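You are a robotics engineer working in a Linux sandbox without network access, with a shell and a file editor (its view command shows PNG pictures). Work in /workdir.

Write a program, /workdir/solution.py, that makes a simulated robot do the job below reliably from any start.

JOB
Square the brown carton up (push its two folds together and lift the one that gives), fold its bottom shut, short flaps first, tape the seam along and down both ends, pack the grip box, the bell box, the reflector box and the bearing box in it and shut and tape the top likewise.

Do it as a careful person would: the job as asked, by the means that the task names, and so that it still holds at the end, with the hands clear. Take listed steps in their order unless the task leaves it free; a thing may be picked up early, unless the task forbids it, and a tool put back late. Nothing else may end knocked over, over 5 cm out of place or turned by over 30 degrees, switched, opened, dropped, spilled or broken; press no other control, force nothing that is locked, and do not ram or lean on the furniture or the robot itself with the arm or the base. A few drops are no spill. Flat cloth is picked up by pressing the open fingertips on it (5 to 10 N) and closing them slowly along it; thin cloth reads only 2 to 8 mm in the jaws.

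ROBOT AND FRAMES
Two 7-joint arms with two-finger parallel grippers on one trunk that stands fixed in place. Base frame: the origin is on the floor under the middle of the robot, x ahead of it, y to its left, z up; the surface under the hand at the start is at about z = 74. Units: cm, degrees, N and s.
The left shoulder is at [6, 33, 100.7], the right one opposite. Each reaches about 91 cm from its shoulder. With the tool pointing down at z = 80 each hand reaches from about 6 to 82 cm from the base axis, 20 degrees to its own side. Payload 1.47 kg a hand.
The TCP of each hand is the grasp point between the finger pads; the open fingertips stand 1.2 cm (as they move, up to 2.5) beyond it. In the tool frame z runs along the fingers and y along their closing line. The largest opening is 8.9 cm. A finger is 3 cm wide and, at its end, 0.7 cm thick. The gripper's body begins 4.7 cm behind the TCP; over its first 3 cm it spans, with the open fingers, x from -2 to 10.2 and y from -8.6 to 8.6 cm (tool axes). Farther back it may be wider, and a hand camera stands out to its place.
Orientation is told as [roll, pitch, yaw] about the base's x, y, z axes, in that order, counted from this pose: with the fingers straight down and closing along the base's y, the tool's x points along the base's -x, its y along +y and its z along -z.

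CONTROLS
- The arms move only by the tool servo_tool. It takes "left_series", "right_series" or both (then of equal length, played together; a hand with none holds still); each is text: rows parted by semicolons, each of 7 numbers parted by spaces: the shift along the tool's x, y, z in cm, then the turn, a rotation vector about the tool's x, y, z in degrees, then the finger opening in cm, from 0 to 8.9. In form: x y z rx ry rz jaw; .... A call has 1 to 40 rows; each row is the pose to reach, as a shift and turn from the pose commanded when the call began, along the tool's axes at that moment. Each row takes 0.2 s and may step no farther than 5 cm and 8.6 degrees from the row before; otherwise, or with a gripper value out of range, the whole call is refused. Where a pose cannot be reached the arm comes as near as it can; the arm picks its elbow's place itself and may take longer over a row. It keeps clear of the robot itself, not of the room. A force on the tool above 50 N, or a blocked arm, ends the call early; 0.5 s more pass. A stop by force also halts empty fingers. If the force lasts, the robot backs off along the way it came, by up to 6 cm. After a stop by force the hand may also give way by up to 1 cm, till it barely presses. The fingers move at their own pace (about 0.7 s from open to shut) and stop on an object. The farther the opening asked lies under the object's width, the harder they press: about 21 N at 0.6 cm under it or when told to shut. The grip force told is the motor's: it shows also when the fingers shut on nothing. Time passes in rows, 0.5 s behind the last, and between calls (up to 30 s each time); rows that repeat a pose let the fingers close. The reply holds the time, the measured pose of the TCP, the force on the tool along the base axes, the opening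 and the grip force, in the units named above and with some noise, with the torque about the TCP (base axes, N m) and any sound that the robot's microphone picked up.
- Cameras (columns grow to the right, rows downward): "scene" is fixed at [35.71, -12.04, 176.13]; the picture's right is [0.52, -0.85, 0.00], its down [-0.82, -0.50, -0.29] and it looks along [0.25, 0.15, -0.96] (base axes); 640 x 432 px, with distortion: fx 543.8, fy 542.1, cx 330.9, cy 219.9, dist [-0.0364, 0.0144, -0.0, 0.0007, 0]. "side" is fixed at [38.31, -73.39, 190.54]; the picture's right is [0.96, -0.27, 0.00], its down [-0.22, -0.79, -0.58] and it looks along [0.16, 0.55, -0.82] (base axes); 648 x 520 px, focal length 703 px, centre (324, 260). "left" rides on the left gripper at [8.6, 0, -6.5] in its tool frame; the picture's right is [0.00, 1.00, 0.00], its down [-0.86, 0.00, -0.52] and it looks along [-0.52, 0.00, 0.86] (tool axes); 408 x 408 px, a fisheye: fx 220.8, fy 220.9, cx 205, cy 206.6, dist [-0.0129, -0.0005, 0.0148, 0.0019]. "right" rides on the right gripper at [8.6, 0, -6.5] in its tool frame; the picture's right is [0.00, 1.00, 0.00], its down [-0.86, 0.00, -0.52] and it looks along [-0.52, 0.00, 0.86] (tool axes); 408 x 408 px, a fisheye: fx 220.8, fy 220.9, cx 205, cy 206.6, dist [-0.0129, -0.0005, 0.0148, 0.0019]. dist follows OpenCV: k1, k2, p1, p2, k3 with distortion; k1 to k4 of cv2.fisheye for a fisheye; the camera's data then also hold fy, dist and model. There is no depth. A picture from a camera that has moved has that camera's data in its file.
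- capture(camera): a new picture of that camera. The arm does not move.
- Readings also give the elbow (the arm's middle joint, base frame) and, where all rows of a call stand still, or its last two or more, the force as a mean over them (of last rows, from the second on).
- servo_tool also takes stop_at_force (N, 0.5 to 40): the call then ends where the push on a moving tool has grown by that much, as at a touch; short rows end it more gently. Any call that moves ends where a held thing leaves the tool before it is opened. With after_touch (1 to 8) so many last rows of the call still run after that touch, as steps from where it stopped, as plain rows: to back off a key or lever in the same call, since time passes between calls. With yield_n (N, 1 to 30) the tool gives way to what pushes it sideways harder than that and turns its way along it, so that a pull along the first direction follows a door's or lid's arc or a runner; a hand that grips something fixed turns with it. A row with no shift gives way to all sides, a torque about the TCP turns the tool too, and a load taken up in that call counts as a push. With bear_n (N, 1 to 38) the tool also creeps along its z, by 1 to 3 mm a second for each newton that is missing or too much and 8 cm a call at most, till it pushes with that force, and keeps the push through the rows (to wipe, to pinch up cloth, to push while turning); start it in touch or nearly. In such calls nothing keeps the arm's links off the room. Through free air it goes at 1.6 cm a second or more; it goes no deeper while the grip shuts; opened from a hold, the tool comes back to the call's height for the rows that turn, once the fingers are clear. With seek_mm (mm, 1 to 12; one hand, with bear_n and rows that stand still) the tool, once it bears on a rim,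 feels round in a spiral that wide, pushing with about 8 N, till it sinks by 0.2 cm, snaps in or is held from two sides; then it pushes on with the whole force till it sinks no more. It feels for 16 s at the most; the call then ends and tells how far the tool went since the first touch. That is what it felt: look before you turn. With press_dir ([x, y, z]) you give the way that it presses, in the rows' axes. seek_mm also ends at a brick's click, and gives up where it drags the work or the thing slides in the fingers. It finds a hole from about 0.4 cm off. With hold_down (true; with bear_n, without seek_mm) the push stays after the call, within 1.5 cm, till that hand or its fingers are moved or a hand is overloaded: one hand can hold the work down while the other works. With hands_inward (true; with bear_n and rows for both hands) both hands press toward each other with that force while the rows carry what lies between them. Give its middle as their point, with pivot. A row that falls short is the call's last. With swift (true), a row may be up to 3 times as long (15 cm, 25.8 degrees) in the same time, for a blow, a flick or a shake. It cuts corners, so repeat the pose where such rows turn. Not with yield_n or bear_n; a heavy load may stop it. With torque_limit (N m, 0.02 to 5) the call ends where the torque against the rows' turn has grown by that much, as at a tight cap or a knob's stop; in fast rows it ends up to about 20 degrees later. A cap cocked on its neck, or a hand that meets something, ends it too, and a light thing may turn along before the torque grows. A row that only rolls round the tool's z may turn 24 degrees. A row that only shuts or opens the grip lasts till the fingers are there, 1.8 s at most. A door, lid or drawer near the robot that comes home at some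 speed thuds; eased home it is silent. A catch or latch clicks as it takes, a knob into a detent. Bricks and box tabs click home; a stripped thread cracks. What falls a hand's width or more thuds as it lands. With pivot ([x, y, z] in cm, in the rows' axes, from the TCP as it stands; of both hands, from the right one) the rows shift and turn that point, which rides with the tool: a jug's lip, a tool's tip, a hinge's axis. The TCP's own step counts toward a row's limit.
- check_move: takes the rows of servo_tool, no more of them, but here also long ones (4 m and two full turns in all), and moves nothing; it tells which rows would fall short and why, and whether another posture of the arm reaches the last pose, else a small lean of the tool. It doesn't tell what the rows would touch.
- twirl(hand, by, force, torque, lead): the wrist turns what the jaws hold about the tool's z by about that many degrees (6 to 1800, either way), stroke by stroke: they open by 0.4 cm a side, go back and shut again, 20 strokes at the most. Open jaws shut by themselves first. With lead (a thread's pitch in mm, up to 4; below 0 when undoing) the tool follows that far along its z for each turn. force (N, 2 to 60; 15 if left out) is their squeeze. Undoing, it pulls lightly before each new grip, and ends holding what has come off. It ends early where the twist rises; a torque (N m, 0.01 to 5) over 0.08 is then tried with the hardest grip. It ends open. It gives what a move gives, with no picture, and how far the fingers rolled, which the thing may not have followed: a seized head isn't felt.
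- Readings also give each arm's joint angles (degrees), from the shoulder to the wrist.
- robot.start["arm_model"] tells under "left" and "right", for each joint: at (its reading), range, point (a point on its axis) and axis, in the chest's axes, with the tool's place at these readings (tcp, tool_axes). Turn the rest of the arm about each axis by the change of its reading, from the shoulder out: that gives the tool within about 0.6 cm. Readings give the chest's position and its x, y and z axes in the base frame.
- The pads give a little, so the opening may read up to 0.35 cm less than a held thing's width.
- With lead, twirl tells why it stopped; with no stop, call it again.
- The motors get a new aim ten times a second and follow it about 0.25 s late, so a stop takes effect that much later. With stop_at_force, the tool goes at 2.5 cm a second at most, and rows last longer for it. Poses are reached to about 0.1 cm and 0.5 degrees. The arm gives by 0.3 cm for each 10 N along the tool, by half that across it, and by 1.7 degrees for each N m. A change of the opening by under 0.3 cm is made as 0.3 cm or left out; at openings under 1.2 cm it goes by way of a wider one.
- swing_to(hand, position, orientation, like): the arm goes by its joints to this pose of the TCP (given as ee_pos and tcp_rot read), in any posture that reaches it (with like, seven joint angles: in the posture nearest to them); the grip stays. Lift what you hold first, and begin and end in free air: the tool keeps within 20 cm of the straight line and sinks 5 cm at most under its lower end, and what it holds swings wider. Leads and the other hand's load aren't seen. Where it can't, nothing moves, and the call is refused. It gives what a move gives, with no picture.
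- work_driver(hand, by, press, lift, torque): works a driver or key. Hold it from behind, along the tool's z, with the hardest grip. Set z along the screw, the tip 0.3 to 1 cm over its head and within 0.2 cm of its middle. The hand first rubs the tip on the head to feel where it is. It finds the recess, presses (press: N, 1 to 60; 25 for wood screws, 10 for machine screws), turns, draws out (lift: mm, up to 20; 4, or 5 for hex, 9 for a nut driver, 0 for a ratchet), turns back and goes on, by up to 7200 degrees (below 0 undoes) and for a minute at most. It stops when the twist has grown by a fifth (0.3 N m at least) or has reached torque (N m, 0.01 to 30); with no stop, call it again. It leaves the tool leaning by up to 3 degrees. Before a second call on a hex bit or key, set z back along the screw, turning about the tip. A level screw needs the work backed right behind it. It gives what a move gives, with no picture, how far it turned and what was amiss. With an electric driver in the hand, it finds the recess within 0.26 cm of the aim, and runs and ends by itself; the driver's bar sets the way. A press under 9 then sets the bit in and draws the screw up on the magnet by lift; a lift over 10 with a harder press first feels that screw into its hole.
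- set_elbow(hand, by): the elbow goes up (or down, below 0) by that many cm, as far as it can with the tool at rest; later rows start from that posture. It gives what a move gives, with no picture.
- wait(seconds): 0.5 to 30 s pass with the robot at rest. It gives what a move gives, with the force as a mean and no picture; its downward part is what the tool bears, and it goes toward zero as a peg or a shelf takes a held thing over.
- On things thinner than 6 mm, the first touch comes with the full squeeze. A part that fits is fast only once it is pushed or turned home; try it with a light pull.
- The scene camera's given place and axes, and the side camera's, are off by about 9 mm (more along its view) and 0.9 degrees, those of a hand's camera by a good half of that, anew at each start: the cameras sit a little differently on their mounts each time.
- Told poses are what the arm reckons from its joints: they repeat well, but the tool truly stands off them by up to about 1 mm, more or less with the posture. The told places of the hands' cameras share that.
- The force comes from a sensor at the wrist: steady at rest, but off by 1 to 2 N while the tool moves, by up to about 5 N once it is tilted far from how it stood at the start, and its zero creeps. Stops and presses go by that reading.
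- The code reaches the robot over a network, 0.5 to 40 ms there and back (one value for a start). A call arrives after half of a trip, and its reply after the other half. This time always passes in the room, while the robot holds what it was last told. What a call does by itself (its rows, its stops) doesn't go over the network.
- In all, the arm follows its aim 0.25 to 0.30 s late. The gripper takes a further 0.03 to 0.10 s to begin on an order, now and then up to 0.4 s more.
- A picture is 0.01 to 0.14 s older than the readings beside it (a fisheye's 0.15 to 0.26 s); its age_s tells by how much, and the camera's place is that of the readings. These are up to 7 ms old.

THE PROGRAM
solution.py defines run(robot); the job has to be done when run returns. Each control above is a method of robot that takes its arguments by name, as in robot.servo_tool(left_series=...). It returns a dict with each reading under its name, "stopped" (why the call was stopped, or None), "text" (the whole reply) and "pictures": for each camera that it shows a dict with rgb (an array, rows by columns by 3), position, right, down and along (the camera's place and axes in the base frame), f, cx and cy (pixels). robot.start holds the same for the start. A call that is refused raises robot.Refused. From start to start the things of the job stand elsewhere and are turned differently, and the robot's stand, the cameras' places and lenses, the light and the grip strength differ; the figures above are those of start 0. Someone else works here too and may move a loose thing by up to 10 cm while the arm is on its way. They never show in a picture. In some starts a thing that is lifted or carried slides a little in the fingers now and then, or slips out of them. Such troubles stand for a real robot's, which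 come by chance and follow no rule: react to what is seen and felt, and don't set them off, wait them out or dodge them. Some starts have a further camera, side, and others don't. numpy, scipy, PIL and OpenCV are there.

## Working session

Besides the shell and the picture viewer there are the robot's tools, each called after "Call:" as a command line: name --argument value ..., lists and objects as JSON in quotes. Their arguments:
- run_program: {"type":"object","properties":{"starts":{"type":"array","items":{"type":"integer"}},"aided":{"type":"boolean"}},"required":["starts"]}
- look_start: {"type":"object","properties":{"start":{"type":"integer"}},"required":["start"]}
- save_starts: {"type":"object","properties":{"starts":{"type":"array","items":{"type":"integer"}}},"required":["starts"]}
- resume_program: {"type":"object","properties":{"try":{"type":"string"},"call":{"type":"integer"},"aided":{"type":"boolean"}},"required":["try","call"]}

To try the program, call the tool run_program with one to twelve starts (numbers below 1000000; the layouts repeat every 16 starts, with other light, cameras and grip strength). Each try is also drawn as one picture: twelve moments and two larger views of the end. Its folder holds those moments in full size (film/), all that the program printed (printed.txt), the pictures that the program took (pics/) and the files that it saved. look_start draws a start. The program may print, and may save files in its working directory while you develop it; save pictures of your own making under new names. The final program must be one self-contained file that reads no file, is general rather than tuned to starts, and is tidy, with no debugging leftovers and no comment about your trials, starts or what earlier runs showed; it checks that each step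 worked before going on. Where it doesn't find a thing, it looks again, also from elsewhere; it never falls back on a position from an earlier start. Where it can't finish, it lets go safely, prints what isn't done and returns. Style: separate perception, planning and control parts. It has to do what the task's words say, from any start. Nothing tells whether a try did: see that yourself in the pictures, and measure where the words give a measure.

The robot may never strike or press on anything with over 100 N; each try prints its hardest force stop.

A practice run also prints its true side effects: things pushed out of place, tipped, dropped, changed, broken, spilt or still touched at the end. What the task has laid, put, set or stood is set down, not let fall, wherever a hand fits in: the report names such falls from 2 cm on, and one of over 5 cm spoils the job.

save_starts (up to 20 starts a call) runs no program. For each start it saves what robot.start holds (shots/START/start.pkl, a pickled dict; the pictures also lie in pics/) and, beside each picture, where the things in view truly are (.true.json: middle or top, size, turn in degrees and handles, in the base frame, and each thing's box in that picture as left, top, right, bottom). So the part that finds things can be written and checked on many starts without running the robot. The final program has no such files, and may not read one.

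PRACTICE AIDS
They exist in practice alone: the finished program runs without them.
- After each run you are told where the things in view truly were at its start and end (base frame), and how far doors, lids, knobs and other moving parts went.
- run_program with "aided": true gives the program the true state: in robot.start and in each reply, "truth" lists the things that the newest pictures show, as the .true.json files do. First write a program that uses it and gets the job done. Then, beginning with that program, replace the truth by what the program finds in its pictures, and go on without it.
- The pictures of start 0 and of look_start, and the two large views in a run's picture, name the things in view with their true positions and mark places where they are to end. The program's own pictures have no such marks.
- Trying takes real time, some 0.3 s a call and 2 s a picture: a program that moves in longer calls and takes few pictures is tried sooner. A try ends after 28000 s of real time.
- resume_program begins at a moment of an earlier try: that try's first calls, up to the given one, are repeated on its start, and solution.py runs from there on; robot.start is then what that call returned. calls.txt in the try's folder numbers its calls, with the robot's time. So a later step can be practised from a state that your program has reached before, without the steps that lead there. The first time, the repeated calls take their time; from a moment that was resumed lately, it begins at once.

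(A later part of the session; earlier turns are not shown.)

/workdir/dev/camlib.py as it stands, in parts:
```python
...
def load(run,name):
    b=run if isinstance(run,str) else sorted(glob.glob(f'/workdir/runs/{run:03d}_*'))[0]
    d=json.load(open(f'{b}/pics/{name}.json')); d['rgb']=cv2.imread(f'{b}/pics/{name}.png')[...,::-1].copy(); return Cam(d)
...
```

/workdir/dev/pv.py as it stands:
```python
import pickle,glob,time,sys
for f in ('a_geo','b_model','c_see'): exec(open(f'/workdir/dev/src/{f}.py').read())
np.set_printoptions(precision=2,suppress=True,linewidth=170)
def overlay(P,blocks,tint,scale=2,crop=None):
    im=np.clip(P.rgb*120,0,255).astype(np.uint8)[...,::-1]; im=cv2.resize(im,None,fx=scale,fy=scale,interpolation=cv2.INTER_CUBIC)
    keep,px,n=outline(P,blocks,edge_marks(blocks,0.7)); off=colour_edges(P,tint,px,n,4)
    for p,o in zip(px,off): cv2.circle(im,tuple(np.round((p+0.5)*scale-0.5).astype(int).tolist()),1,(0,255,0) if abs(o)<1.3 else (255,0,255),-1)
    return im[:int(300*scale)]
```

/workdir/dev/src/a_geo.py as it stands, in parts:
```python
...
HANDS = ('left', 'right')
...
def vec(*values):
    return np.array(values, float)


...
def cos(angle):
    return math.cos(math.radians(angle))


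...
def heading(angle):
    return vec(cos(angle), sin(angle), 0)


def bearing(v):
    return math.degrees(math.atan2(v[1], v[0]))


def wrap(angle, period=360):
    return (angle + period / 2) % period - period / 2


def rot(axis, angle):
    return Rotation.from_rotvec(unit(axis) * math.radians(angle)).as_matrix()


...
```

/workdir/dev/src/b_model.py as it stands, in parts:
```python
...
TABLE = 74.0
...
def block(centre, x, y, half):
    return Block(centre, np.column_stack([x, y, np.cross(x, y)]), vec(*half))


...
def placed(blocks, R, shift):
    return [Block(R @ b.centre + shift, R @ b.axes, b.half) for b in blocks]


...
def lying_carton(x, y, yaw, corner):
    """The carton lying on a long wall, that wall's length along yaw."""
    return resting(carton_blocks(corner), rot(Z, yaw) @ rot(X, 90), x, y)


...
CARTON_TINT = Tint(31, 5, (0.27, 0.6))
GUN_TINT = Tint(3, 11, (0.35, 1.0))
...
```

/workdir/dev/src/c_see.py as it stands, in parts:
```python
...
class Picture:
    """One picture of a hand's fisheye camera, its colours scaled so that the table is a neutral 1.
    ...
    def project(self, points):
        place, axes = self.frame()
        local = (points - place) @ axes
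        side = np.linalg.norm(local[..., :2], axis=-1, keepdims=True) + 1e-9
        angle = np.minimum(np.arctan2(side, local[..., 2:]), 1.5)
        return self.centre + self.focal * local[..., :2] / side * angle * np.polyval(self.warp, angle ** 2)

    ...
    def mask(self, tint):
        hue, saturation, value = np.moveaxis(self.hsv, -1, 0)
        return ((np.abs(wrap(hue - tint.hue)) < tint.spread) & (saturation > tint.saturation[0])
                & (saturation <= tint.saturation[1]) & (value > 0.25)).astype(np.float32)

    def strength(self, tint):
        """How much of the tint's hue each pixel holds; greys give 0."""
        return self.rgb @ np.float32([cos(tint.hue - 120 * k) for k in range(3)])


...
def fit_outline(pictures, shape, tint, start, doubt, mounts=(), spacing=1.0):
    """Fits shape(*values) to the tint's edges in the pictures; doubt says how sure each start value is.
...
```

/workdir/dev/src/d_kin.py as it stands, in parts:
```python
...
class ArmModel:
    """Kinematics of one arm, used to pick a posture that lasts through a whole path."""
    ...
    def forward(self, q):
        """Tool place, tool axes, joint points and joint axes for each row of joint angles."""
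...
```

```bash
cd /workdir; for r in 013 014 015 016; do echo == $r; cut -c1-200 runs/${r}_start14/printed.txt | head -40; done
```

```text
== 013
[3] 4.3 swing  l p[58.49, -1.04, 92.59] r[-3.9, 0.1, -0.1] F[0.4, -0.9, -0.4] T[0.07, 0.07, 0.0] w0.0 g16.3 [29.7, 30.9, 2.9, 82.0, 2.1, 65.2, -148.8] 
[4] 11.0 swing  r p[58.51, -37.34, 93.37] r[22.2, 0.1, 0.2] F[-0.1, 0.8, 0.5] T[-0.13, -0.03, 0.01] w4.51 g0.1 [-9.4, 16.2, -4.4, 103.0, 24.5, 68.4, 155.4] 
[6] 15.1  l p[58.52, -2.0, 76.68] r[-4.2, -0.1, -0.1] F[-0.1, 0.0, -0.1] T[0.0, 0.0, 0.01] w0.0 g16.5 e0.05 
[7] 19.4 C r p[58.43, -35.08, 77.43] r[21.7, 0.0, 0.0] F[-0.2, -0.6, -0.1] T[-0.14, -0.03, 0.02] w4.55 g0.2 e1.78 TOUCH
[58.55       -2.51141269 74.        ] [ 58.43       -32.10645532  76.07651977]
[10] 20.9 arc2 r p[58.54, -34.9, 77.41] r[21.7, 0.0, -0.4] F[-0.3, -6.9, -0.2] T[-0.33, -0.05, 0.01] w4.73 g4.3 e0.63 | l p[58.78, -1.65, 76.64] r[-3.7, 0.1, 0.4] F[-0.9, 8.6, 2.1] T[0.14, -0.01, -0.0
    ANG BB=0 BT=0 BW=178 FB=0 FT=0 LB=0 LT=0 LW=2 RB=-0 RT=-0 RW=2 | C None | in ([54.4, -12.3, 81.4], -90.0)
[11] 22.7 arc8 r p[58.62, -34.84, 78.94] r[21.1, -0.1, -0.9] F[-0.4, -13.9, 0.2] T[-0.49, 0.06, 0.09] w4.93 g7.6 e1.30 | l p[58.96, -1.81, 76.63] r[-4.0, 0.0, 0.5] F[-0.6, 14.9, 3.5] T[0.31, 0.0, -0.0
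    ANG BB=0 BT=0 BW=178 FB=0 FT=0 LB=0 LT=0 LW=2 RB=-0 RT=-0? RW=2? | C None | in ([54.6, -12.1, 81.8], -91.0)
[12] 24.1 arc15 r p[58.58, -34.88, 80.11] r[21.6, -0.1, -0.6] F[-0.4, -7.6, 0.5] T[-0.38, 0.0, 0.04] w4.75 g4.4 e0.72 | l p[58.93, -1.79, 76.63] r[-4.9, -0.1, 0.4] F[1.2, 9.9, 1.4] T[0.19, 0.04, -0.02
    ANG BB=0 BT=0 BW=178 FB=0 FT=0 LB=0 LT=0 LW=2 RB=-0 RT=-0? RW=2? | C None | in ([54.6, -11.9, 82.1], -90.0)
[13] 25.4 arc25 r p[58.66, -34.98, 81.59] r[21.6, -0.1, -0.6] F[-0.5, -8.2, 0.5] T[-0.32, 0.0, 0.04] w4.75 g4.4 e0.69 | l p[58.9, -1.94, 76.61] r[-6.5, -0.2, 0.7] F[-0.1, 10.8, 2.2] T[0.17, 0.02, -0.0
    ANG BB=0 BT=0 BW=178 FB=0 FT=0 LB=0 LT=0 LW=2 RB=-0 RT=-0? RW=2? | C None | in ([54.5, -11.8, 82.5], -90.0)
[14] 27.3 arc45 r p[58.64, -34.47, 85.63] r[22.1, -0.4, -0.3] F[-0.3, -5.9, 2.1] T[-0.11, -0.04, 0.01] w4.73 g4.7 e0.63 | l p[58.72, -3.79, 76.47] r[-16.6, 0.1, 0.5] F[-0.6, 7.9, -0.9] T[0.16, -0.03, 
    ANG BB=0 BT=0 BW=178 FB=0 FT=0 LB=0 LT=0 LW=2 RB=-0 RT=-0? RW=2? | C None | in ([54.4, -12.2, 84.3], -90.0)
[15] 29.5 arc70 r p[58.84, -34.2, 89.2] r[22.1, -0.6, -0.5] F[0.2, -1.5, 1.7] T[0.0, 0.02, 0.01] w4.75 g3.3 e1.37 | l p[59.13, -6.31, 76.35] r[-31.3, -0.1, 0.8] F[-0.7, 1.5, 0.7] T[0.05, 0.0, -0.03] w
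    ANG BB=0 BT=0 BW=178 FB=0 FT=0 LB=0 LT=0 LW=2 RB=-0 RT=-0? RW=2? | C None | in ([54.8, -13.6, 85.2], -90.0)
[16] 31.2 arc95 r p[59.03, -34.6, 90.92] r[22.0, -0.8, -1.3] F[-0.5, -1.1, 3.9] T[0.55, 0.04, 0.15] w5.08 g9.9 e3.34 | l p[59.59, -8.82, 76.41] r[-40.1, -0.2, 0.1] F[-1.8, 2.5, 3.5] T[-0.05, 0.05, -0.
    ANG BB=0 BT=0 BW=178 FB=0 FT=0 LB=0 LT=0 LW=2 RB=-0 RT=-0? RW=2? | C None | in ([55.2, -14.9, 85.7], -91.0)
[17] 34.0  l p[59.62, 3.3, 92.08] r[-40.3, -0.1, 0.6] F[-0.1, -0.1, -0.3] T[-0.03, -0.02, 0.01] w0.0 g16.1 e0.35 
    ANG BB=0 BT=0 BW=178 FB=0 FT=0 LB=0 LT=0 LW=2 RB=-0 RT=-0 RW=2? | C None | in ([55.2, -14.7, 85.7], -91.0)
[19] 35.6 arc120 r p[58.64, -26.92, 87.65] r[22.7, 0.0, -0.3] F[-0.1, -1.1, 4.9] T[0.87, -0.12, -0.07] w5.48 g13.7 e0.19 
    ANG BB=0 BT=0 BW=178 FB=0 FT=0 LB=0 LT=0 LW=2 RB=-0 RT=-0 RW=2? | C None | in ([54.5, -6.6, 85.0], -90.0)
[20] 36.9 arc140 r p[58.78, -24.39, 84.75] r[23.8, -0.1, -0.4] F[0.0, -2.9, 7.2] T[1.41, -0.01, 0.03] w5.87 g15.9 e0.37 
    ANG BB=0 BT=0 BW=178 FB=0 FT=0 LB=0 LT=0 LW=2 RB=-0 RT=-0 RW=2? | C None | in ([54.7, -3.7, 84.3], -90.0)
[21] 38.3 arc155 r p[58.8, -24.14, 81.73] r[24.0, -0.1, -0.4] F[-0.4, -3.1, 6.9] T[1.66, -0.04, 0.01] w6.4 g20.1 e0.46 
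    ANG BB=0 BT=0 BW=178 FB=0 FT=0 LB=0 LT=0 LW=2 RB=-0 RT=-0 RW=2? | C None | in ([54.7, -3.2, 83.5], -90.0)
[22] 41.6 arc110 r p[58.6, -28.56, 88.45] r[21.5, -0.2, -0.1] F[-0.2, 0.3, 1.1] T[0.11, -0.03, 0.0] w4.75 g4.5 e0.28 
    ANG BB=0 BT=0 BW=178 FB=0 FT=-0 LB=0 LT=0 LW=2 RB=-0 RT=-0 RW=2? | C None | in ([54.4, -7.3, 85.0], -90.0)
[23] 42.7 arc90 r p[58.63, -31.38, 89.4] r[21.2, -0.2, -0.2] F[0.0, 1.0, 0.6] T[-0.17, -0.02, 0.02] w4.49 g0.2 e1.41 stopped in row 3 (right hand): the held thing left the tool; the commanded pose is 
    ANG BB=0 BT=0 BW=178 FB=0 FT=-0 LB=0 LT=0 LW=2 RB=-0 RT=-0 RW=2? | C None | in ([54.5, -8.0, 84.5], -90.0)
[24] 45.0  r p[58.59, -37.43, 95.44] r[21.1, -0.2, -0.2] F[-0.1, 0.9, 0.5] T[-0.14, -0.03, 0.01] w4.49 g0.2 e0.08 
    ANG BB=0 BT=0 BW=178 FB=-0 FT=-0 LB=0 LT=0 LW=2 RB=0 RT=0 RW=2 | C None | in ([54.4, -10.2, 81.4], -90.0)
== 014
[2] 5.9 swing  l p[58.48, -1.01, 90.67] r[4.1, 0.1, 180.0] F[0.0, -0.4, 0.6] T[0.06, 0.0, 0.01] w0.0 g15.5 [29.0, 31.5, 3.7, 84.4, 1.7, 62.0, 31.3] 
[3] 9.3 swing  r p[58.49, -39.03, 90.64] r[-4.1, 0.1, 179.8] F[0.1, 0.3, 0.2] T[-0.05, 0.01, 0.01] w0.0 g11.1 [-6.6, 14.8, -1.5, 108.5, 5.2, 57.3, -10.7] 
l[0.0, 3.2, 0.5] r[0.1, -3.2, -0.3]
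pre 0.3 l[-0.6, 6.4, 1.9] r[-0.3, -6.4, -0.4] LW=2 in=[54.4, -12.7, 81.4],-90.0
   wait l[-0.6, 6.4, 1.8] r[-0.1, -6.4, -0.2]
pre 0.6 l[-1.1, 9.9, 2.8] r[0.4, -9.7, -0.2] LW=2 in=[54.4, -12.7, 81.4],-90.0
   wait l[-1.0, 10.0, 2.9] r[0.1, -9.6, -0.2]
pre 0.9 l[-0.9, 13.7, 3.6] r[0.1, -13.2, 0.0] LW=2 in=[54.5, -12.6, 81.4],-91.0
   wait l[-0.9, 13.6, 3.6] r[0.0, -13.2, -0.1]
pre 1.2 l[-1.9, 17.6, 5.1] r[0.1, -16.6, 0.2] LW=2 in=[54.5, -12.6, 81.4],-91.0
   wait l[-1.7, 17.4, 5.1] r[0.1, -16.6, 0.1]
arc 5 1.2 l[-1.1, 17.1, 4.6] r[0.0, -16.8, 0.3] LW=2 in=[54.6, -12.4, 81.6],-91.0
arc 8 1.2 l[-0.1, 16.5, 3.9] r[-0.7, -15.7, 0.6] LW=2 in=[54.6, -12.3, 81.8],-91.0
arc 15 0.5 l[1.5, 9.8, 1.9] r[-0.4, -8.2, 0.8] LW=2 in=[54.5, -12.1, 82.2],-91.0
arc 25 0.2 l[0.1, 9.2, 2.0] r[-0.2, -6.8, 0.8] LW=2 in=[54.5, -12.0, 82.8],-91.0
arc 45 0.1 l[0.2, 17.8, 1.6] r[0.1, -14.3, 4.2] LW=2 in=[54.7, -12.1, 83.8],-91.0
arc 70 0 l[-0.1, 4.1, -1.5] r[-0.1, -2.9, 2.8] LW=69 in=[54.3, -19.9, 81.5],-90.0
arc 100 0 l[0.0, 2.9, -1.4] r[0.0, -1.2, 5.9] LW=100 in=[54.4, -24.1, 81.4],-90.0
back 80 l[0.1, 0.1, 0.1] r[1.4, -1.2, 4.4] LW=81 in=[54.3, -24.0, 81.3],-90.0
back 60 l[0.4, 0.9, 1.0] r[0.8, -2.1, 3.4] LW=59 in=[54.3, -23.5, 81.3],-90.0
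back 45 l[0.0, 0.7, 1.2] r[-0.4, -1.4, 1.4] LW=43 in=[54.2, -23.4, 81.3],-90.0
back 30 l[0.0, 0.4, 0.6] r[0.1, 0.5, 0.4] LW=30 in=[54.2, -23.3, 81.3],-90.0
    ANG BB=0 BT=0 BW=150 FB=0 FT=0 LB=0 LT=0 LW=30 RB=-0 RT=-0 RW=30 | C ([58.5, -23.4, 74.2], -90.0, 0) | in ([54.3, -23.4, 81.3], -90.0)
== 015
arc 35 l[0.3, 0.8, -0.3] r[-0.3, -0.1, 1.1] LW=36 in=[54.2, -23.2, 81.3],-90.0 4.99
arc 50 l[-0.1, 0.0, -0.3] r[-0.1, 0.8, 0.4] LW=50 in=[54.3, -23.2, 81.3],-90.0 4.99
arc 70 l[0.4, 1.3, 0.9] r[-0.2, 0.2, 0.4] LW=69 in=[54.3, -23.0, 81.4],-90.0 4.99
arc 85 l[0.5, 1.5, 0.0] r[0.0, -0.9, 2.4] LW=83 in=[54.3, -23.1, 81.3],-90.0 5.13
arc 95 l[0.2, 3.4, -1.5] r[-1.3, -1.2, 6.9] LW=93 in=[54.3, -23.2, 81.4],-90.0 5.24
l[0.2, 0.1, -0.1] r[-0.6, -0.3, 6.7] LW=93 in=[54.3, -23.2, 81.3],-90.0
arc 110 l[-0.1, 0.0, -0.1] r[0.3, 1.3, 7.0] LW=108 in=[54.3, -23.2, 81.3],-90.0 5.24
arc 130 l[0.0, -0.1, 0.0] r[0.7, 1.7, 2.9] LW=130 in=[54.3, -23.5, 81.3],-90.0 5.04
arc 150 l[0.0, 0.2, 0.1] r[-5.7, -9.6, 36.5] LW=135 in=[55.0, -22.6, 81.3],-90.0 6.16
arc 165 l[0.2, 0.0, -0.2] r[-2.3, -0.3, 9.1] LW=135 in=[55.2, -22.0, 81.3],-90.0 5.32
l[0.1, 0.0, -0.1] r[-3.3, -0.7, 10.3] LW=135 in=[55.2, -22.0, 81.3],-90.0
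arc 150 l[0.2, -0.1, 0.0] r[0.2, -4.0, 10.5] LW=135 in=[54.5, -20.9, 81.3],-91.0 7.96
arc 135 l[0.1, -0.1, -0.2] r[-0.1, 0.1, 0.7] LW=133 in=[54.3, -21.4, 81.3],-90.0 4.95
arc 120 l[0.2, 0.0, -0.1] r[0.2, 1.2, 0.9] LW=117 in=[54.3, -21.4, 81.3],-90.0 4.95
arc 105 l[0.1, 0.1, -0.1] r[-0.3, 1.0, 0.5] LW=100 in=[54.3, -21.4, 81.3],-90.0 4.95
arc 90 l[0.0, 0.0, 0.0] r[-0.1, 1.3, 0.4] LW=90 in=[54.3, -21.4, 81.3],-90.0 4.95
    ANG BB=0 BT=0 BW=90 FB=0? FT=0 LB=0 LT=0 LW=90 RB=-0 RT=-0 RW=90 | C ([58.5, -21.5, 74.2], -90.0, 0) | in ([54.3, -21.4, 81.3], -90.0)
    ANG BB=0 BT=0 BW=90 FB=0? FT=0? LB=0 LT=0 LW=90 RB=-0 RT=-0 RW=90 | C ([58.5, -21.5, 74.2], -90.0, 0) | in ([54.3, -21.4, 81.3], -90.0)
== 016
  pose [58.51, -21.42, 81.37] U [0.0, 1.0, 0.0] V [1.0, -0.0, 0.0] n 9 e 0.19
[4] 97.7 swing  l p[58.08, -4.42, 91.66] r[-63.6, 24.0, 50.5] F[0.3, 0.0, 0.2] T[0.01, 0.04, -0.02] w4.99 g0.1 [20.8, 31.3, 3.2, 124.5, -35.7, -44.4, -49.9] 
[5] 102.2 swing  r p[57.99, -38.47, 91.7] r[63.8, 23.7, -50.9] F[-0.7, 1.8, 0.2] T[-0.06, -0.06, -0.24] w4.95 g0.1 [-22.4, 12.5, -4.8, 128.0, 84.1, 64.8, 159.7] 
l[0.0, 0.3, 0.0] r[-1.1, 1.0, 0.1]
l[-0.6, 6.3, 0.8] r[-0.6, -4.4, -0.1]
l[0.0, 5.2, -0.6] r[-0.7, -3.4, -0.5] [5.4, 38.9, 22.0, 114.3, -54.2, -24.5, -27.9] [-3.8, 16.6, -16.3, 127.6, 80.5, 59.9, 175.3]
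  pose [57.63, -20.85, 85.88] U [0.0, 1.0, 0.02] V [0.95, 0.01, -0.3] n 10 e 0.25
    ANG BB=0 BT=0 BW=89 FB=0 LB=0 LT=0 LW=91 RB=-0 RT=-0 RW=91 | C ([55.5, -20.8, 79.0], -90.0, 18) | in ([53.6, -21.0, 87.1], -90.0)
l[0.0, 5.5, -0.4] r[-0.5, -4.0, -0.3]
l[0.0, 3.5, -0.5] r[-0.5, -1.1, 0.0]
  pose [53.19, -20.28, 81.35] U [-0.04, 1.0, 0.01] V [1.0, 0.04, -0.0] n 10 e 0.27
    ANG BB=0 BT=0 BW=91 FB=0 FT=1 LB=0 LT=0 LW=89 RB=-0 RT=-0 RW=89 | C ([53.2, -20.1, 74.2], -88.0, 0) | in ([49.0, -20.3, 81.3], -88.0)
```

```bash
cd /workdir; for r in 021 028; do echo == $r; cut -c1-200 runs/${r}_start14/printed.txt | head -44; done
```

```text
== 021
{'left': array([ 49.5, -17. ,  90.3]), 'right': array([ 68.7, -23.8,  90.3])} [-0.94262723  0.33384714  0.        ]
[4] 139.2 swing  l p[50.94, 30.7, 111.05] r[-0.3, 40.0, 160.2] F[0.0, -0.3, -0.2] T[0.02, -0.01, 0.03] w0.0 g16.2 [-1.5, -31.9, 0.1, 138.7, 22.1, 37.2, -34.4] 
[6] 144.6 swing  r p[40.09, -43.44, 105.66] r[-0.1, 10.1, 160.3] F[0.1, 0.0, 0.0] T[0.01, 0.01, -0.02] w0.0 g16.3 [-12.0, -32.5, -3.7, 134.5, -2.9, 67.9, 5.2] 
l[-0.2, -0.2, -0.5] r[-0.3, 0.0, 0.2]
0 n0.4 r0.3 n0.6 r-0.3 LB=2 RB=2 FB=0 BB=0 LW=82 FT=0 BT=1 [57.9, -20.0, 90.1]-19.0
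60 n4.0 r-0.6 n5.6 r-0.2 LB=69 RB=37 FB=0 BB=0 LW=87 FT=0 BT=1 [56.6, -19.7, 90.1]-19.0
100 n2.9 r-1.4 n3.7 r-0.5 LB=94 RB=99 FB=0 BB=0 LW=87 FT=0 BT=1 [56.7, -19.7, 90.1]-19.0
130 n2.8 r-0.7 n8.3 r-2.1 LB=122 RB=146 FB=0 BB=0 LW=87 FT=-1 BT=1 [57.1, -19.8, 90.4]-19.0
143 n2.5 r-1.0 n5.2 r-0.7 LB=133 RB=164 FB=0 BB=0 LW=87 FT=-0 BT=1 [57.2, -19.9, 90.4]-19.0
143 n2.1 r-0.3 n4.2 r-0.9 LB=133 RB=164 FB=0 BB=0 LW=87 FT=-0 BT=1 [57.2, -19.9, 90.4]-19.0
100 n1.1 r-0.2 n0.8 r-0.9 LB=97 RB=102 FB=0 BB=0 LW=87 FT=0 BT=1 [57.2, -19.9, 90.4]-19.0
80 n0.5 r0.1 n0.2 r-0.4 LB=82 RB=100 FB=0 BB=0 LW=87 FT=0 BT=1 [57.2, -19.9, 90.4]-19.0
65 n0.4 r0.2 n-0.1 r-0.3 LB=80 RB=100 FB=0 BB=0 LW=87 FT=0 BT=1 [57.2, -19.9, 90.4]-19.0
143 n2.5 r-2.0 n2.7 r-0.1 LB=135 RB=153 FB=0 BB=0 LW=87 FT=0 BT=1 [57.2, -19.9, 90.4]-19.0
143 n2.4 r-1.0 n2.5 r-0.1 LB=135 RB=153 FB=0 BB=0 LW=87 FT=0 BT=1 [57.2, -19.9, 90.4]-19.0
100 n0.9 r0.0 n0.1 r-0.4 LB=98 RB=101 FB=0 BB=0 LW=87 FT=0 BT=1 [57.2, -19.9, 90.4]-19.0
80 n0.1 r0.0 n-0.0 r-0.5 LB=82 RB=100 FB=0 BB=0 LW=87 FT=0 BT=1 [57.2, -19.9, 90.4]-19.0
65 n0.2 r0.2 n0.1 r-0.4 LB=82 RB=100 FB=0 BB=0 LW=87 FT=0 BT=1 [57.2, -19.9, 90.4]-19.0
  pose [58.3, -20.41, 85.89] U [-0.93, 0.37, 0.0] V [-0.0, -0.0, -1.0] n 9 e 0.61
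    ANG BB=0 BT=1? BW=93 FB=0 FT=0 LB=82 LT=0 LW=87 RB=100 RT=-0? RW=87 | C ([55.5, -27.0, 85.9], -21.0, 90) | in ([58.0, -20.3, 90.1], -21.0)
  pose [58.3, -20.41, 85.89] U [-0.93, 0.37, 0.0] V [-0.0, -0.0, -1.0] n 9 e 0.61
[-0.9304893   0.36631908  0.        ] [ 0.36631908  0.9304893  -0.        ]
[34] 228.9 swing  l p[37.57, 18.57, 112.54] r[43.3, 13.7, 171.5] F[0.1, 0.0, -0.3] T[-0.06, 0.02, -0.03] w0.0 g16.4 [-2.4, -35.2, -1.4, 133.4, 44.6, 82.6, -23.9] 
[35] 230.6 swing  r p[42.08, -26.6, 111.65] r[-41.8, 0.0, 158.6] F[-0.5, 1.6, 0.2] T[-0.15, -0.07, -0.09] w0.0 g15.9 [-9.1, -32.5, -4.0, 132.3, 40.5, 76.5, 0.2] 
l[0.2, 0.1, 0.0] r[-0.4, 1.4, 0.4]
0 n-0.2 r-0.1 n0.2 r-0.4 LB=82 RB=100 FB=0 BB=0 LW=87 FT=0 BT=1 [58.0, -20.3, 90.1]-21.0
10 n2.9 r-1.5 n3.1 r-1.1 LB=82 RB=100 FB=6 BB=6 LW=88 FT=0 BT=1 [58.2, -20.3, 90.2]-21.0
20 n5.7 r-2.3 n6.0 r-2.3 LB=82 RB=100 FB=13 BB=12 LW=89 FT=0 BT=1 [58.3, -20.3, 90.1]-22.0
30 n6.5 r-3.6 n6.9 r-3.0 LB=83 RB=100 FB=22 BB=21 LW=90 FT=0 BT=1 [58.5, -20.4, 90.1]-22.0
45 n5.2 r-3.5 n5.6 r-3.3 LB=86 RB=100 FB=41 BB=38 LW=90 FT=1 BT=0 [58.4, -20.6, 90.1]-23.0
60 n6.2 r-4.1 n6.0 r-4.1 LB=87 RB=100 FB=53 BB=50 LW=89 FT=1 BT=0 [58.4, -20.6, 90.1]-23.0
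75 n5.5 r-4.8 n5.2 r-4.4 LB=88 RB=100 FB=67 BB=63 LW=89 FT=1 BT=0 [58.4, -20.6, 90.1]-23.0
90 n4.8 r-4.2 n4.9 r-4.4 LB=89 RB=100 FB=81 BB=80 LW=89 FT=1 BT=0 [58.4, -20.6, 90.1]-23.0
94 n4.7 r-3.9 n4.8 r-4.1 LB=89 RB=100 FB=86 BB=84 LW=89 FT=1 BT=0 [58.4, -20.6, 90.1]-23.0
70 n1.5 r0.6 n1.5 r0.3 LB=88 RB=100 FB=68 BB=67 LW=89 FT=1 BT=0 [58.2, -20.6, 90.1]-23.0
50 n-0.1 r-0.2 n0.3 r-0.3 LB=87 RB=100 FB=51 BB=50 LW=89 FT=1 BT=0 [58.2, -20.5, 90.1]-23.0
35 n-0.3 r0.1 n-0.1 r-0.2 LB=87 RB=100 FB=51 BB=50 LW=89 FT=1 BT=0 [58.2, -20.5, 90.1]-23.0
  pose [58.3, -20.58, 85.9] U [-0.92, 0.39, 0.0] V [-0.0, -0.0, -1.0] n 10 e 0.20
    ANG BB=50 BT=0 BW=91 FB=51 FT=1 LB=87 LT=0 LW=89 RB=100 RT=-0? RW=89 | C ([55.5, -27.2, 85.9], -23.0, 90) | in ([58.2, -20.5, 90.1], -23.0)
== 028
over rol [7.92, 0.11, 0.88] Fr [-0.0, 0.2, 7.1] T -0.79 w 2.24 Fl 0.1
held rol [7.9, 0.09, 0.89] Fr [-0.3, 0.3, 6.9] T -0.78 w 2.24 Fl 7.7
last 9.5 0.3 35 rol [9.03, 0.05, 0.82] Fr [-0.1, -0.1, 6.9] T -0.85 w 2.24 Fl 7.8 heard: rip
last 10.2 0.3 30 rol [9.72, -0.02, 0.76] Fr [-0.4, -0.1, 6.5] T -0.81 w 2.29 Fl 7.7
last 10.5 0.1 27 rol [10.02, -0.04, 0.67] Fr [-0.1, 0.2, 6.8] T -0.89 w 2.29 Fl 7.6
last 10.7 -0.3 25 rol [10.24, 0.09, 0.35] Fr [-0.1, 0.2, 7.0] T -1.04 w 2.31 Fl 7.8
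last 10.8 -0.8 22 rol [10.27, 0.11, -0.02] Fr [0.6, 0.7, 7.8] T -1.04 w 2.4 Fl 7.7
last 10.8 -1.5 20 rol [10.4, 0.16, -0.72] Fr [0.4, 0.8, 7.5] T -1.11 w 2.55 Fl 7.6
last 10.8 -2.5 20 rol [10.28, 0.26, -1.65] Fr [-0.4, 0.7, 7.2] T -1.15 w 2.73 Fl 7.6
last 10.8 -3.5 20 rol [10.33, 0.25, -2.57] Fr [0.6, 0.5, 7.9] T -1.23 w 2.93 Fl 7.7
last 10.8 -4.5 20 rol [10.29, 0.35, -3.5] Fr [0.4, 0.8, 8.2] T -1.28 w 3.12 Fl 7.7 heard: rip
last 10.8 -5.2 20 rol [10.25, 0.38, -4.13] Fr [0.7, 1.4, 8.5] T -1.4 w 3.28 Fl 7.7
[36.6, -46.1, 0.2, 181.6, 169.0, 39.4, -66.2]
!! ["right hand out of reach, approached as far as the arm can: row 4 (row 4: the arm would meet the robot's body; short by 1.0 cm and 1.0 degrees)"]
off rol [12.63, -0.03, -4.19] Fr [0.3, 0.5, 5.1] T -0.74 w 3.32 Fl 7.7 right hand out of reach, approached as far as the arm can: row 4 (row 4: the arm would meet the robot's body; short by 1.0 cm and
!! ["right hand out of reach, approached as far as the arm can: row 1 (row 1: the arm would meet the robot's body; short by 1.9 cm and 2.0 degrees)"]
away rol [12.65, -0.01, -4.2] Fr [0.6, 0.3, 4.7] T -0.65 w 3.32 Fl 7.7 right hand out of reach, approached as far as the arm can: row 1 (row 1: the arm would meet the robot's body; short by 1.9 cm and
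```

```bash
cd /workdir; for r in 017 018; do echo == $r; cut -c1-220 runs/${r}_start14/printed.txt | head -24; done; tail -n +14 runs/016_start14/printed.txt | cut -c1-200
```

```text
== 017
  pose [58.51, -21.42, 81.37] U [0.0, 1.0, 0.0] V [1.0, -0.0, 0.0] n 9 e 0.19
[4] 97.5 swing  l p[58.51, -4.27, 91.38] r[60.3, -35.5, -135.3] F[-0.1, 0.0, 0.0] T[-0.02, -0.02, 0.02] w4.99 g0.1 [22.6, 21.0, 6.7, 115.7, 116.7, 34.3, -10.1] 
[5] 99.2 swing  r p[58.37, -38.57, 91.5] r[-60.0, -35.3, 135.1] F[-1.0, 1.9, 0.2] T[-0.08, -0.08, -0.23] w4.95 g0.1 [-29.0, 20.4, 0.0, 116.8, 71.4, 74.3, -5.9] 
l[0.3, 0.2, -0.1] r[-0.7, 0.7, 12.2]
l[0.1, 4.1, 1.2] r[1.3, -4.6, 11.3]
l[0.4, 6.8, -0.4] r[-0.8, -4.8, 0.3] [15.7, 50.5, 4.7, 76.3, 63.2, 79.6, 105.2] [-16.7, 51.7, -5.0, 71.4, 44.9, 110.5, 87.2]
  pose [56.79, -19.92, 87.0] U [0.03, 1.0, -0.02] V [-0.02, -0.02, -1.0] n 10 e 0.70
    ANG BB=0 BT=0 BW=87 FB=0? FT=0 LB=0 LT=0 LW=93 RB=-0 RT=-0 RW=93 | C ([49.6, -20.0, 87.2], -92.0, 91) | in ([56.9, -20.3, 91.2], -92.0)
l[0.5, 6.5, 0.1] r[-0.8, -4.2, 0.1]
l[0.1, 0.0, 0.0] r[-0.8, 2.0, 0.6]
  pose [56.7, -20.0, 85.89] U [0.02, 1.0, 0.0] V [0.0, 0.0, -1.0] n 8 e 0.41
    ANG BB=0 BT=1 BW=89 FB=0 FT=0? LB=0 LT=0 LW=91 RB=-0 RT=-0 RW=91 | C ([49.5, -20.0, 85.9], -92.0, 90) | in ([56.7, -20.2, 90.1], -92.0)
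[19] 118.0 swing  r p[49.55, -19.83, 102.31] r[0.2, -0.1, -91.0] F[0.3, 0.2, 0.4] T[-0.03, 0.03, 0.01] w4.95 g0.0 [-71.2, 34.2, 105.9, 110.9, -33.4, 81.3, -45.6] 
r p[49.47, -19.77, 96.26] r[0.1, 0.1, -91.2] F[-0.6, 0.6, 3.9] T[0.01, 0.03, 0.01] w0.0 g13.9
r p[54.98, -26.97, 96.25] r[0.1, 0.3, -16.2] F[-1.2, -0.3, 2.6] T[-0.05, 0.02, -0.02] w0.0 g14.2
  pose [58.85, -11.51, 85.89] U [0.03, 1.0, 0.0] V [-0.0, 0.0, -1.0] n 9 e 0.79
    ANG BB=-0 BT=1? BW=93 FB=-0 FT=0 LB=-0 LT=0 LW=87 RB=37 RT=1 RW=87 | C ([51.7, -11.0, 85.9], -91.0, 90) | in ([58.9, -11.1, 90.1], -91.0)
== 018
  pose [56.69, -19.98, 85.89] U [0.02, 1.0, 0.0] V [-0.0, 0.0, -1.0] n 9 e 0.44
    ANG BB=0 BW=89 FB=0 LB=0 LT=0 LW=91 RB=-0 RT=-0 RW=91 | C ([49.5, -20.0, 85.9], -92.0, 90) | in ([56.7, -20.2, 90.1], -92.0)
[5] 122.3 swing  r p[35.97, -41.98, 105.31] r[0.2, 0.2, -91.3] F[0.2, 0.4, 0.5] T[-0.06, 0.02, 0.0] w3.96 g0.0 [-10.7, -32.9, -4.7, 132.6, -2.3, 80.1, -102.9] 
r p[49.52, -19.82, 96.29] r[0.0, 0.0, -91.4] F[0.4, 0.5, 0.4] T[-0.06, 0.09, -0.03] w0.35 g17.4
r p[55.65, -26.77, 96.33] r[-0.1, 0.0, -19.2] F[0.0, 0.0, 0.4] T[-0.06, -0.02, -0.01] w0.35 g16.7
  pose [59.24, -20.48, 85.89] U [-0.93, 0.37, -0.01] V [0.0, -0.0, -1.0] n 9 e 1.99
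    ANG BB=0 BT=1 BW=98 FB=0 FT=0 LB=0 LT=0 LW=82 RB=-0 RT=-0 RW=82 | C ([55.8, -26.8, 85.9], -19.0, 90) | in ([58.1, -20.0, 90.1], -19.0)
POSTURE left 201.8 (array([  44.,  -43.,  -36.,  138.,  -23.,   50., -175.]), array([  45.,   30.,    6.,   99.,  -36.,   28., -124.]), np.float64(3.9), 0)
[15] 141.8 swing  l p[47.45, 31.37, 108.65] r[-0.1, -29.9, -21.8] F[-0.1, 0.1, 0.0] T[-0.01, -0.01, 0.0] w0.0 g17.0 [55.1, -49.7, -42.9, 136.5, -34.5, 55.4, -173.7] 
POSTURE right 323.1 (array([-12., -32.,  -4., 130.,  -0.,  94.,   7.]), array([ 5., 42.,  4., 68.,  4., 81., 28.]), np.float64(6.24), -17)
[17] 147.2 swing  r p[31.26, -40.04, 105.83] r[0.3, -12.1, 158.2] F[0.2, 0.5, 0.3] T[-0.09, 0.01, 0.04] w0.0 g15.9 [-11.2, -32.0, -3.9, 129.4, -0.7, 94.6, 7.5] 
l[0.4, -0.1, -0.2] r[0.1, 0.6, 0.1]
!! ['right hand out of reach, approached as far as the arm can: row 3 (row 3: the arm is stretched; short by 2.2 cm and 0.0 degrees)']
10 l[-0.1, -0.3, -0.1] r[-0.2, 0.3, 0.2]
    ANG BB=0 BT=1 BW=98 FB=0 FT=0 LB=0 LT=0 LW=82 RB=-0 RT=-0 RW=82 | C ([55.8, -26.8, 85.9], -19.0, 90) | in ([58.1, -20.0, 90.1], -19.0)
30 l[-0.2, -0.1, 0.0] r[1.2, -0.9, 4.4]
    ANG BB=-2 BT=11 BW=95 FB=0 FT=-1 LB=0 LT=0 LW=85 RB=55 RT=-0 RW=85 | C ([59.3, -26.5, 87.8], -22.0, 89) | in ([62.9, -20.3, 92.0], -22.0)
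60 l[-0.1, -0.3, -0.2] r[-1.0, 0.4, 3.5]
    ANG BB=-2 BT=4 BW=93 FB=0 FT=-0 LB=0 LT=0? LW=87 RB=75 RT=-0 RW=87 | C ([59.1, -26.2, 87.5], -24.0, 89) | in ([62.7, -20.0, 91.7], -24.0)
90 l[0.2, 0.0, -0.2] r[-1.5, 0.1, 5.6]
    ANG BB=-1 BT=1 BW=93 FB=0 FT=0 LB=-0 LT=0? LW=87 RB=90 RT=-0 RW=87 | C ([58.0, -25.4, 85.9], -25.0, 90) | in ([61.0, -18.9, 90.1], -25.0)
110 l[0.2, -0.2, 0.3] r[-0.3, 0.1, 5.3]
    ANG BB=-1 BT=1 BW=93 FB=0 FT=0 LB=-0 LT=0? LW=87 RB=119 RT=-0 RW=87 | C ([58.0, -25.4, 85.9], -25.0, 90) | in ([61.0, -18.9, 90.1], -25.0)
130 l[-0.1, -0.1, 0.2] r[-1.0, 0.9, 3.1]
```

```bash
cd /workdir/dev/src; cat > /tmp/t2.py <<'E'
exec(open('/workdir/dev/pv.py').read()); exec(open('/workdir/dev/src/d_kin.py').read())
from scipy.optimize import least_squares
def gb(x,y,yaw,hx=0.3,hl=6.5,hw=1.1,hh=1.2,rx=12.8,ry=2.55,rr=3.7,rz=5.4):
    handle=[block(vec(hx,0,2.9),X,Y,(hl,hw,hh))]
    hub=[block(vec(rx,ry,rz),heading(a),heading(a+90),(rr,rr*0.199,0.2)) for a in np.arange(8)*22.5]
    return placed(handle+hub,rot(Z,yaw),vec(x,y,TABLE))
ims=[]
for f in sorted(glob.glob('/workdir/runs/03[01]_*/survey.pkl')):
    out,st=pickle.load(open(f,'rb')); T={t['name']:t for o in [st['truth']]+[o[4] for o in out] for t in o}
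    i=T['brown carton inside']; u=heading(i['yaw']+180); v=np.cross(u,Z); c=vec(*i['top'])+4.3*v-7*u
    M={h:np.zeros(6) for h in HANDS}; P=[Picture(o[2],M[o[1]]) for o in out[1:]]
    fit=fit_outline(P,lambda x,y,a:lying_carton(x,y,a,2),CARTON_TINT,[*c[:2],bearing(u)],[3,3,10],list(M.values()))
    t0=T['red tape gun']; g=[*t0['handles'][0][:2],t0['yaw']]
    PP=[P[1]]+P[5:]
    ft=fit_outline(PP,gb,GUN_TINT,g+[0.3,6.5,1.1,1.2,12.8,2.55,3.7,5.4],[.05,.05,.5]+[1]*8,spacing=0.5)
    print(ft.values[3:],round(ft.share,2),ft.count)
    im=overlay(P[1],gb(*ft.values),GUN_TINT,4); px=(P[1].project(vec(g[0]+7,g[1],77))*4).astype(int); ims.append(cv2.getRectSubPix(im,(250,520),tuple(map(float,px))))
cv2.imwrite('/tmp/m.png',np.hstack(ims))
m=ArmModel(st['arm_model']['left'],vec(*st['chest position']),st['chest axes'])
q=np.zeros((60,7)); q[:,3]=np.radians(np.arange(60)*3); tcp,tool,pts,ax=m.forward(q); print(np.linalg.norm(pts[:,5]-pts[:,0],axis=1)[[0,3,6,9,12,15,20,50,55,59]])
E
python /tmp/t2.py
```

```text
[ 0.81  6.5   1.1   1.2  13.19  2.16  3.7   5.87] 0.7 138
[ 0.59  6.5   1.1   1.2  12.8   2.55  3.7   5.4 ] 0.55 69
[ 0.53  6.5   1.1   1.2  12.8   2.55  3.7   5.4 ] 0.7 152
[ 0.7   6.5   1.1   1.2  12.8   2.55  3.7   5.4 ] 0.38 130
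[ 0.44  6.5   1.1   1.2  12.8   2.55  3.7   5.4 ] 0.53 72
[63.61 64.42 64.83 64.85 64.47 63.7  61.54 29.3  21.67 15.45]
```

View /tmp/m.png

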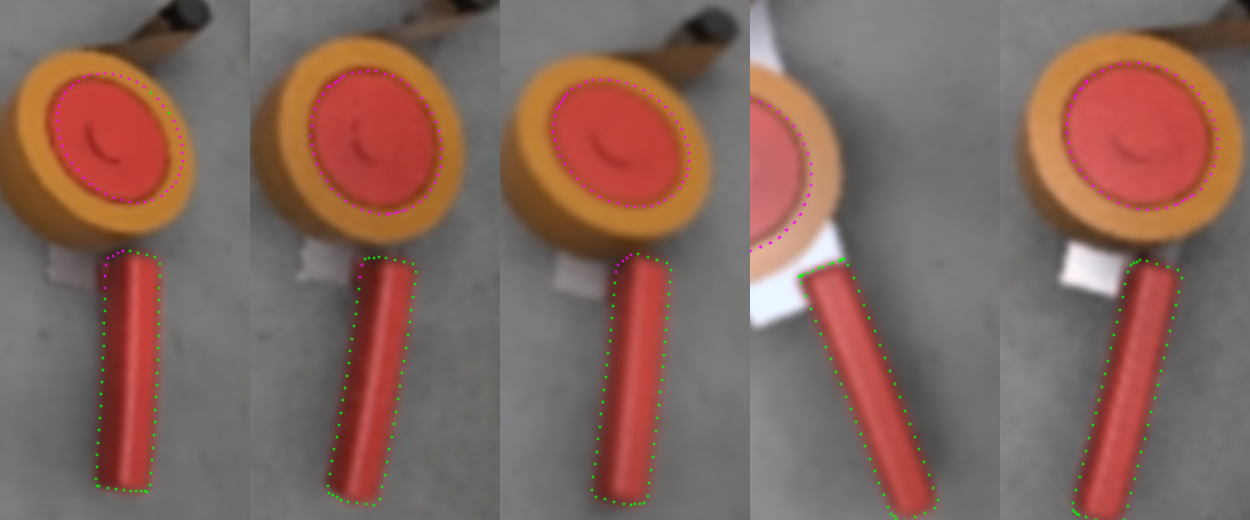

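```bash
cd /workdir/dev/src; python - <<'E'
s=open('c_see.py').read()
s=s.replace('''        return self.rgb @ np.float32([cos(tint.hue - 120 * k) for k in range(3)])
''','''        hue, saturation, value = np.moveaxis(self.hsv, -1, 0)
        return saturation * value * np.exp(-(wrap(hue - tint.hue) / (2 * tint.spread + 2)) ** 2)
''')
open('c_see.py','w').write(s)
E
python /tmp/t2.py; python /tmp/t1.py
```

```text
[ 0.77  6.5   1.1   1.2  13.49  2.26  3.7   4.6 ] 0.94 187
[ 0.6   6.5   1.1   1.2  13.12  2.47  3.7   4.82] 0.98 123
[ 0.51  6.5   1.1   1.2  13.27  2.49  3.7   4.34] 0.94 206
[ 0.68  6.5   1.1   1.2  13.08  2.76  3.7   5.29] 0.92 312
[ 0.44  6.5   1.1   1.2  12.74  2.81  3.7   5.44] 1.0 136
[63.61 64.42 64.83 64.85 64.47 63.7  61.54 29.3  21.67 15.45]
030_start7/ true [ 66.85 -28.21] 56.0 coarse Fit(values=array([ 67.4 , -27.9 ,  55.65]), share=0.6349809885931559, count=167) 0.7
   err [-0.12  0.02 -0.27] 0.97 [-0.12 -0.05 -1.27  0.06 -0.34  0.07] [-0.05  0.28 -0.41 -0.61  0.51 -0.09] 1.3
      grip box (array([ 0.11, -0.06, -0.17]), 0.76)      bell box (array([ 0.02, -0.14,  0.07]), 0.89)      reflector box (array([-0.04, -0.11,  0.09]), 0.74)      bearing box (array([-0.01, -0.21, -0.13]), 0.85)
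      gun (array([0.36, 0.11, 0.35]), 0.98) 2.7
031_start10 true [ 62.03 -20.71] 116.00000000000001 coarse Fit(values=array([ 62.14, -21.59, 115.9 ]), share=0.6792452830188679, count=216) 0.7
   err [-0.06 -0.01  0.14] 1.0 [ 0.41  0.28  0.31 -0.44 -0.56 -0.35] [-0.2  -0.4  -1.02  0.01 -0.15 -0.04] 1.3
      grip box (array([ 0.07, -0.  , -0.16]), 0.82)      bell box (array([ 0.04, -0.02, -0.43]), 0.94)      reflector box (array([ 0.22, -0.03, -0.14]), 0.85)      bearing box (array([ 0.11,  0.05, -0.84]), 0.95)
      gun (array([0.25, 0.12, 0.28]), 0.98) 2.0
031_start4/ true [ 66.46 -24.77] 93.0 coarse Fit(values=array([ 65.99, -24.63,  93.36]), share=0.8369565217391305, count=231) 0.2
   err [-0.29  0.06 -0.26] 1.0 [ 0.13  0.4  -0.89 -0.16 -0.52 -0.14] [ 0.06  0.24  0.4   0.56 -0.21  0.58] 0.8
      grip box (array([-0.14,  0.  , -0.65]), 0.91)      bell box (array([ 0.1 ,  0.11, -0.83]), 1.0)      reflector box (array([-0.05,  0.07, -0.99]), 0.74)      bearing box (array([-0.12,  0.14, -0.44]), 0.7)
      gun (array([-0.02,  0.13,  1.17]), 0.99) 2.2
031_start5/ true [ 64.22 -13.12] 97.0 coarse Fit(values=array([ 64.52, -13.16,  96.95]), share=0.5907473309608541, count=166) 0.7
   err [-0.07 -0.06 -0.25] 0.97 [-0.46 -0.09 -0.06  0.47 -0.22 -0.14] [ 0.21  0.46  0.12  0.03 -0.12  0.12] 1.3
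      grip box (array([-0.09,  0.1 , -0.05]), 0.91)      bell box (array([0.01, 0.12, 1.11]), 0.92)      reflector box (array([-0.05,  0.03, -1.27]), 0.88)      bearing box (array([-0.06,  0.03, -0.2 ]), 0.92)
      gun (array([0.32, 0.09, 1.41]), 0.98) 2.0
031_start8/ true [ 64.35 -12.49] 63.0 coarse Fit(values=array([ 64.15, -12.09,  62.95]), share=0.8646864686468647, count=262) 0.2
   err [-0.26  0.06 -0.53] 0.99 [ 0.32 -0.13 -0.2   0.03 -0.03  0.42] [ 0.04  0.05 -0.29 -0.03 -0.15  0.17] 0.8
      grip box (array([ 0.12, -0.12, -0.26]), 0.88)      bell box (array([ 0.08,  0.06, -0.55]), 0.94)      reflector box (array([0.13, 0.21, 0.02]), 0.92)      bearing box (array([ 0.18,  0.13, -0.38]), 0.91)
      gun (array([0.04, 0.02, 1.02]), 1.0) 1.6
```

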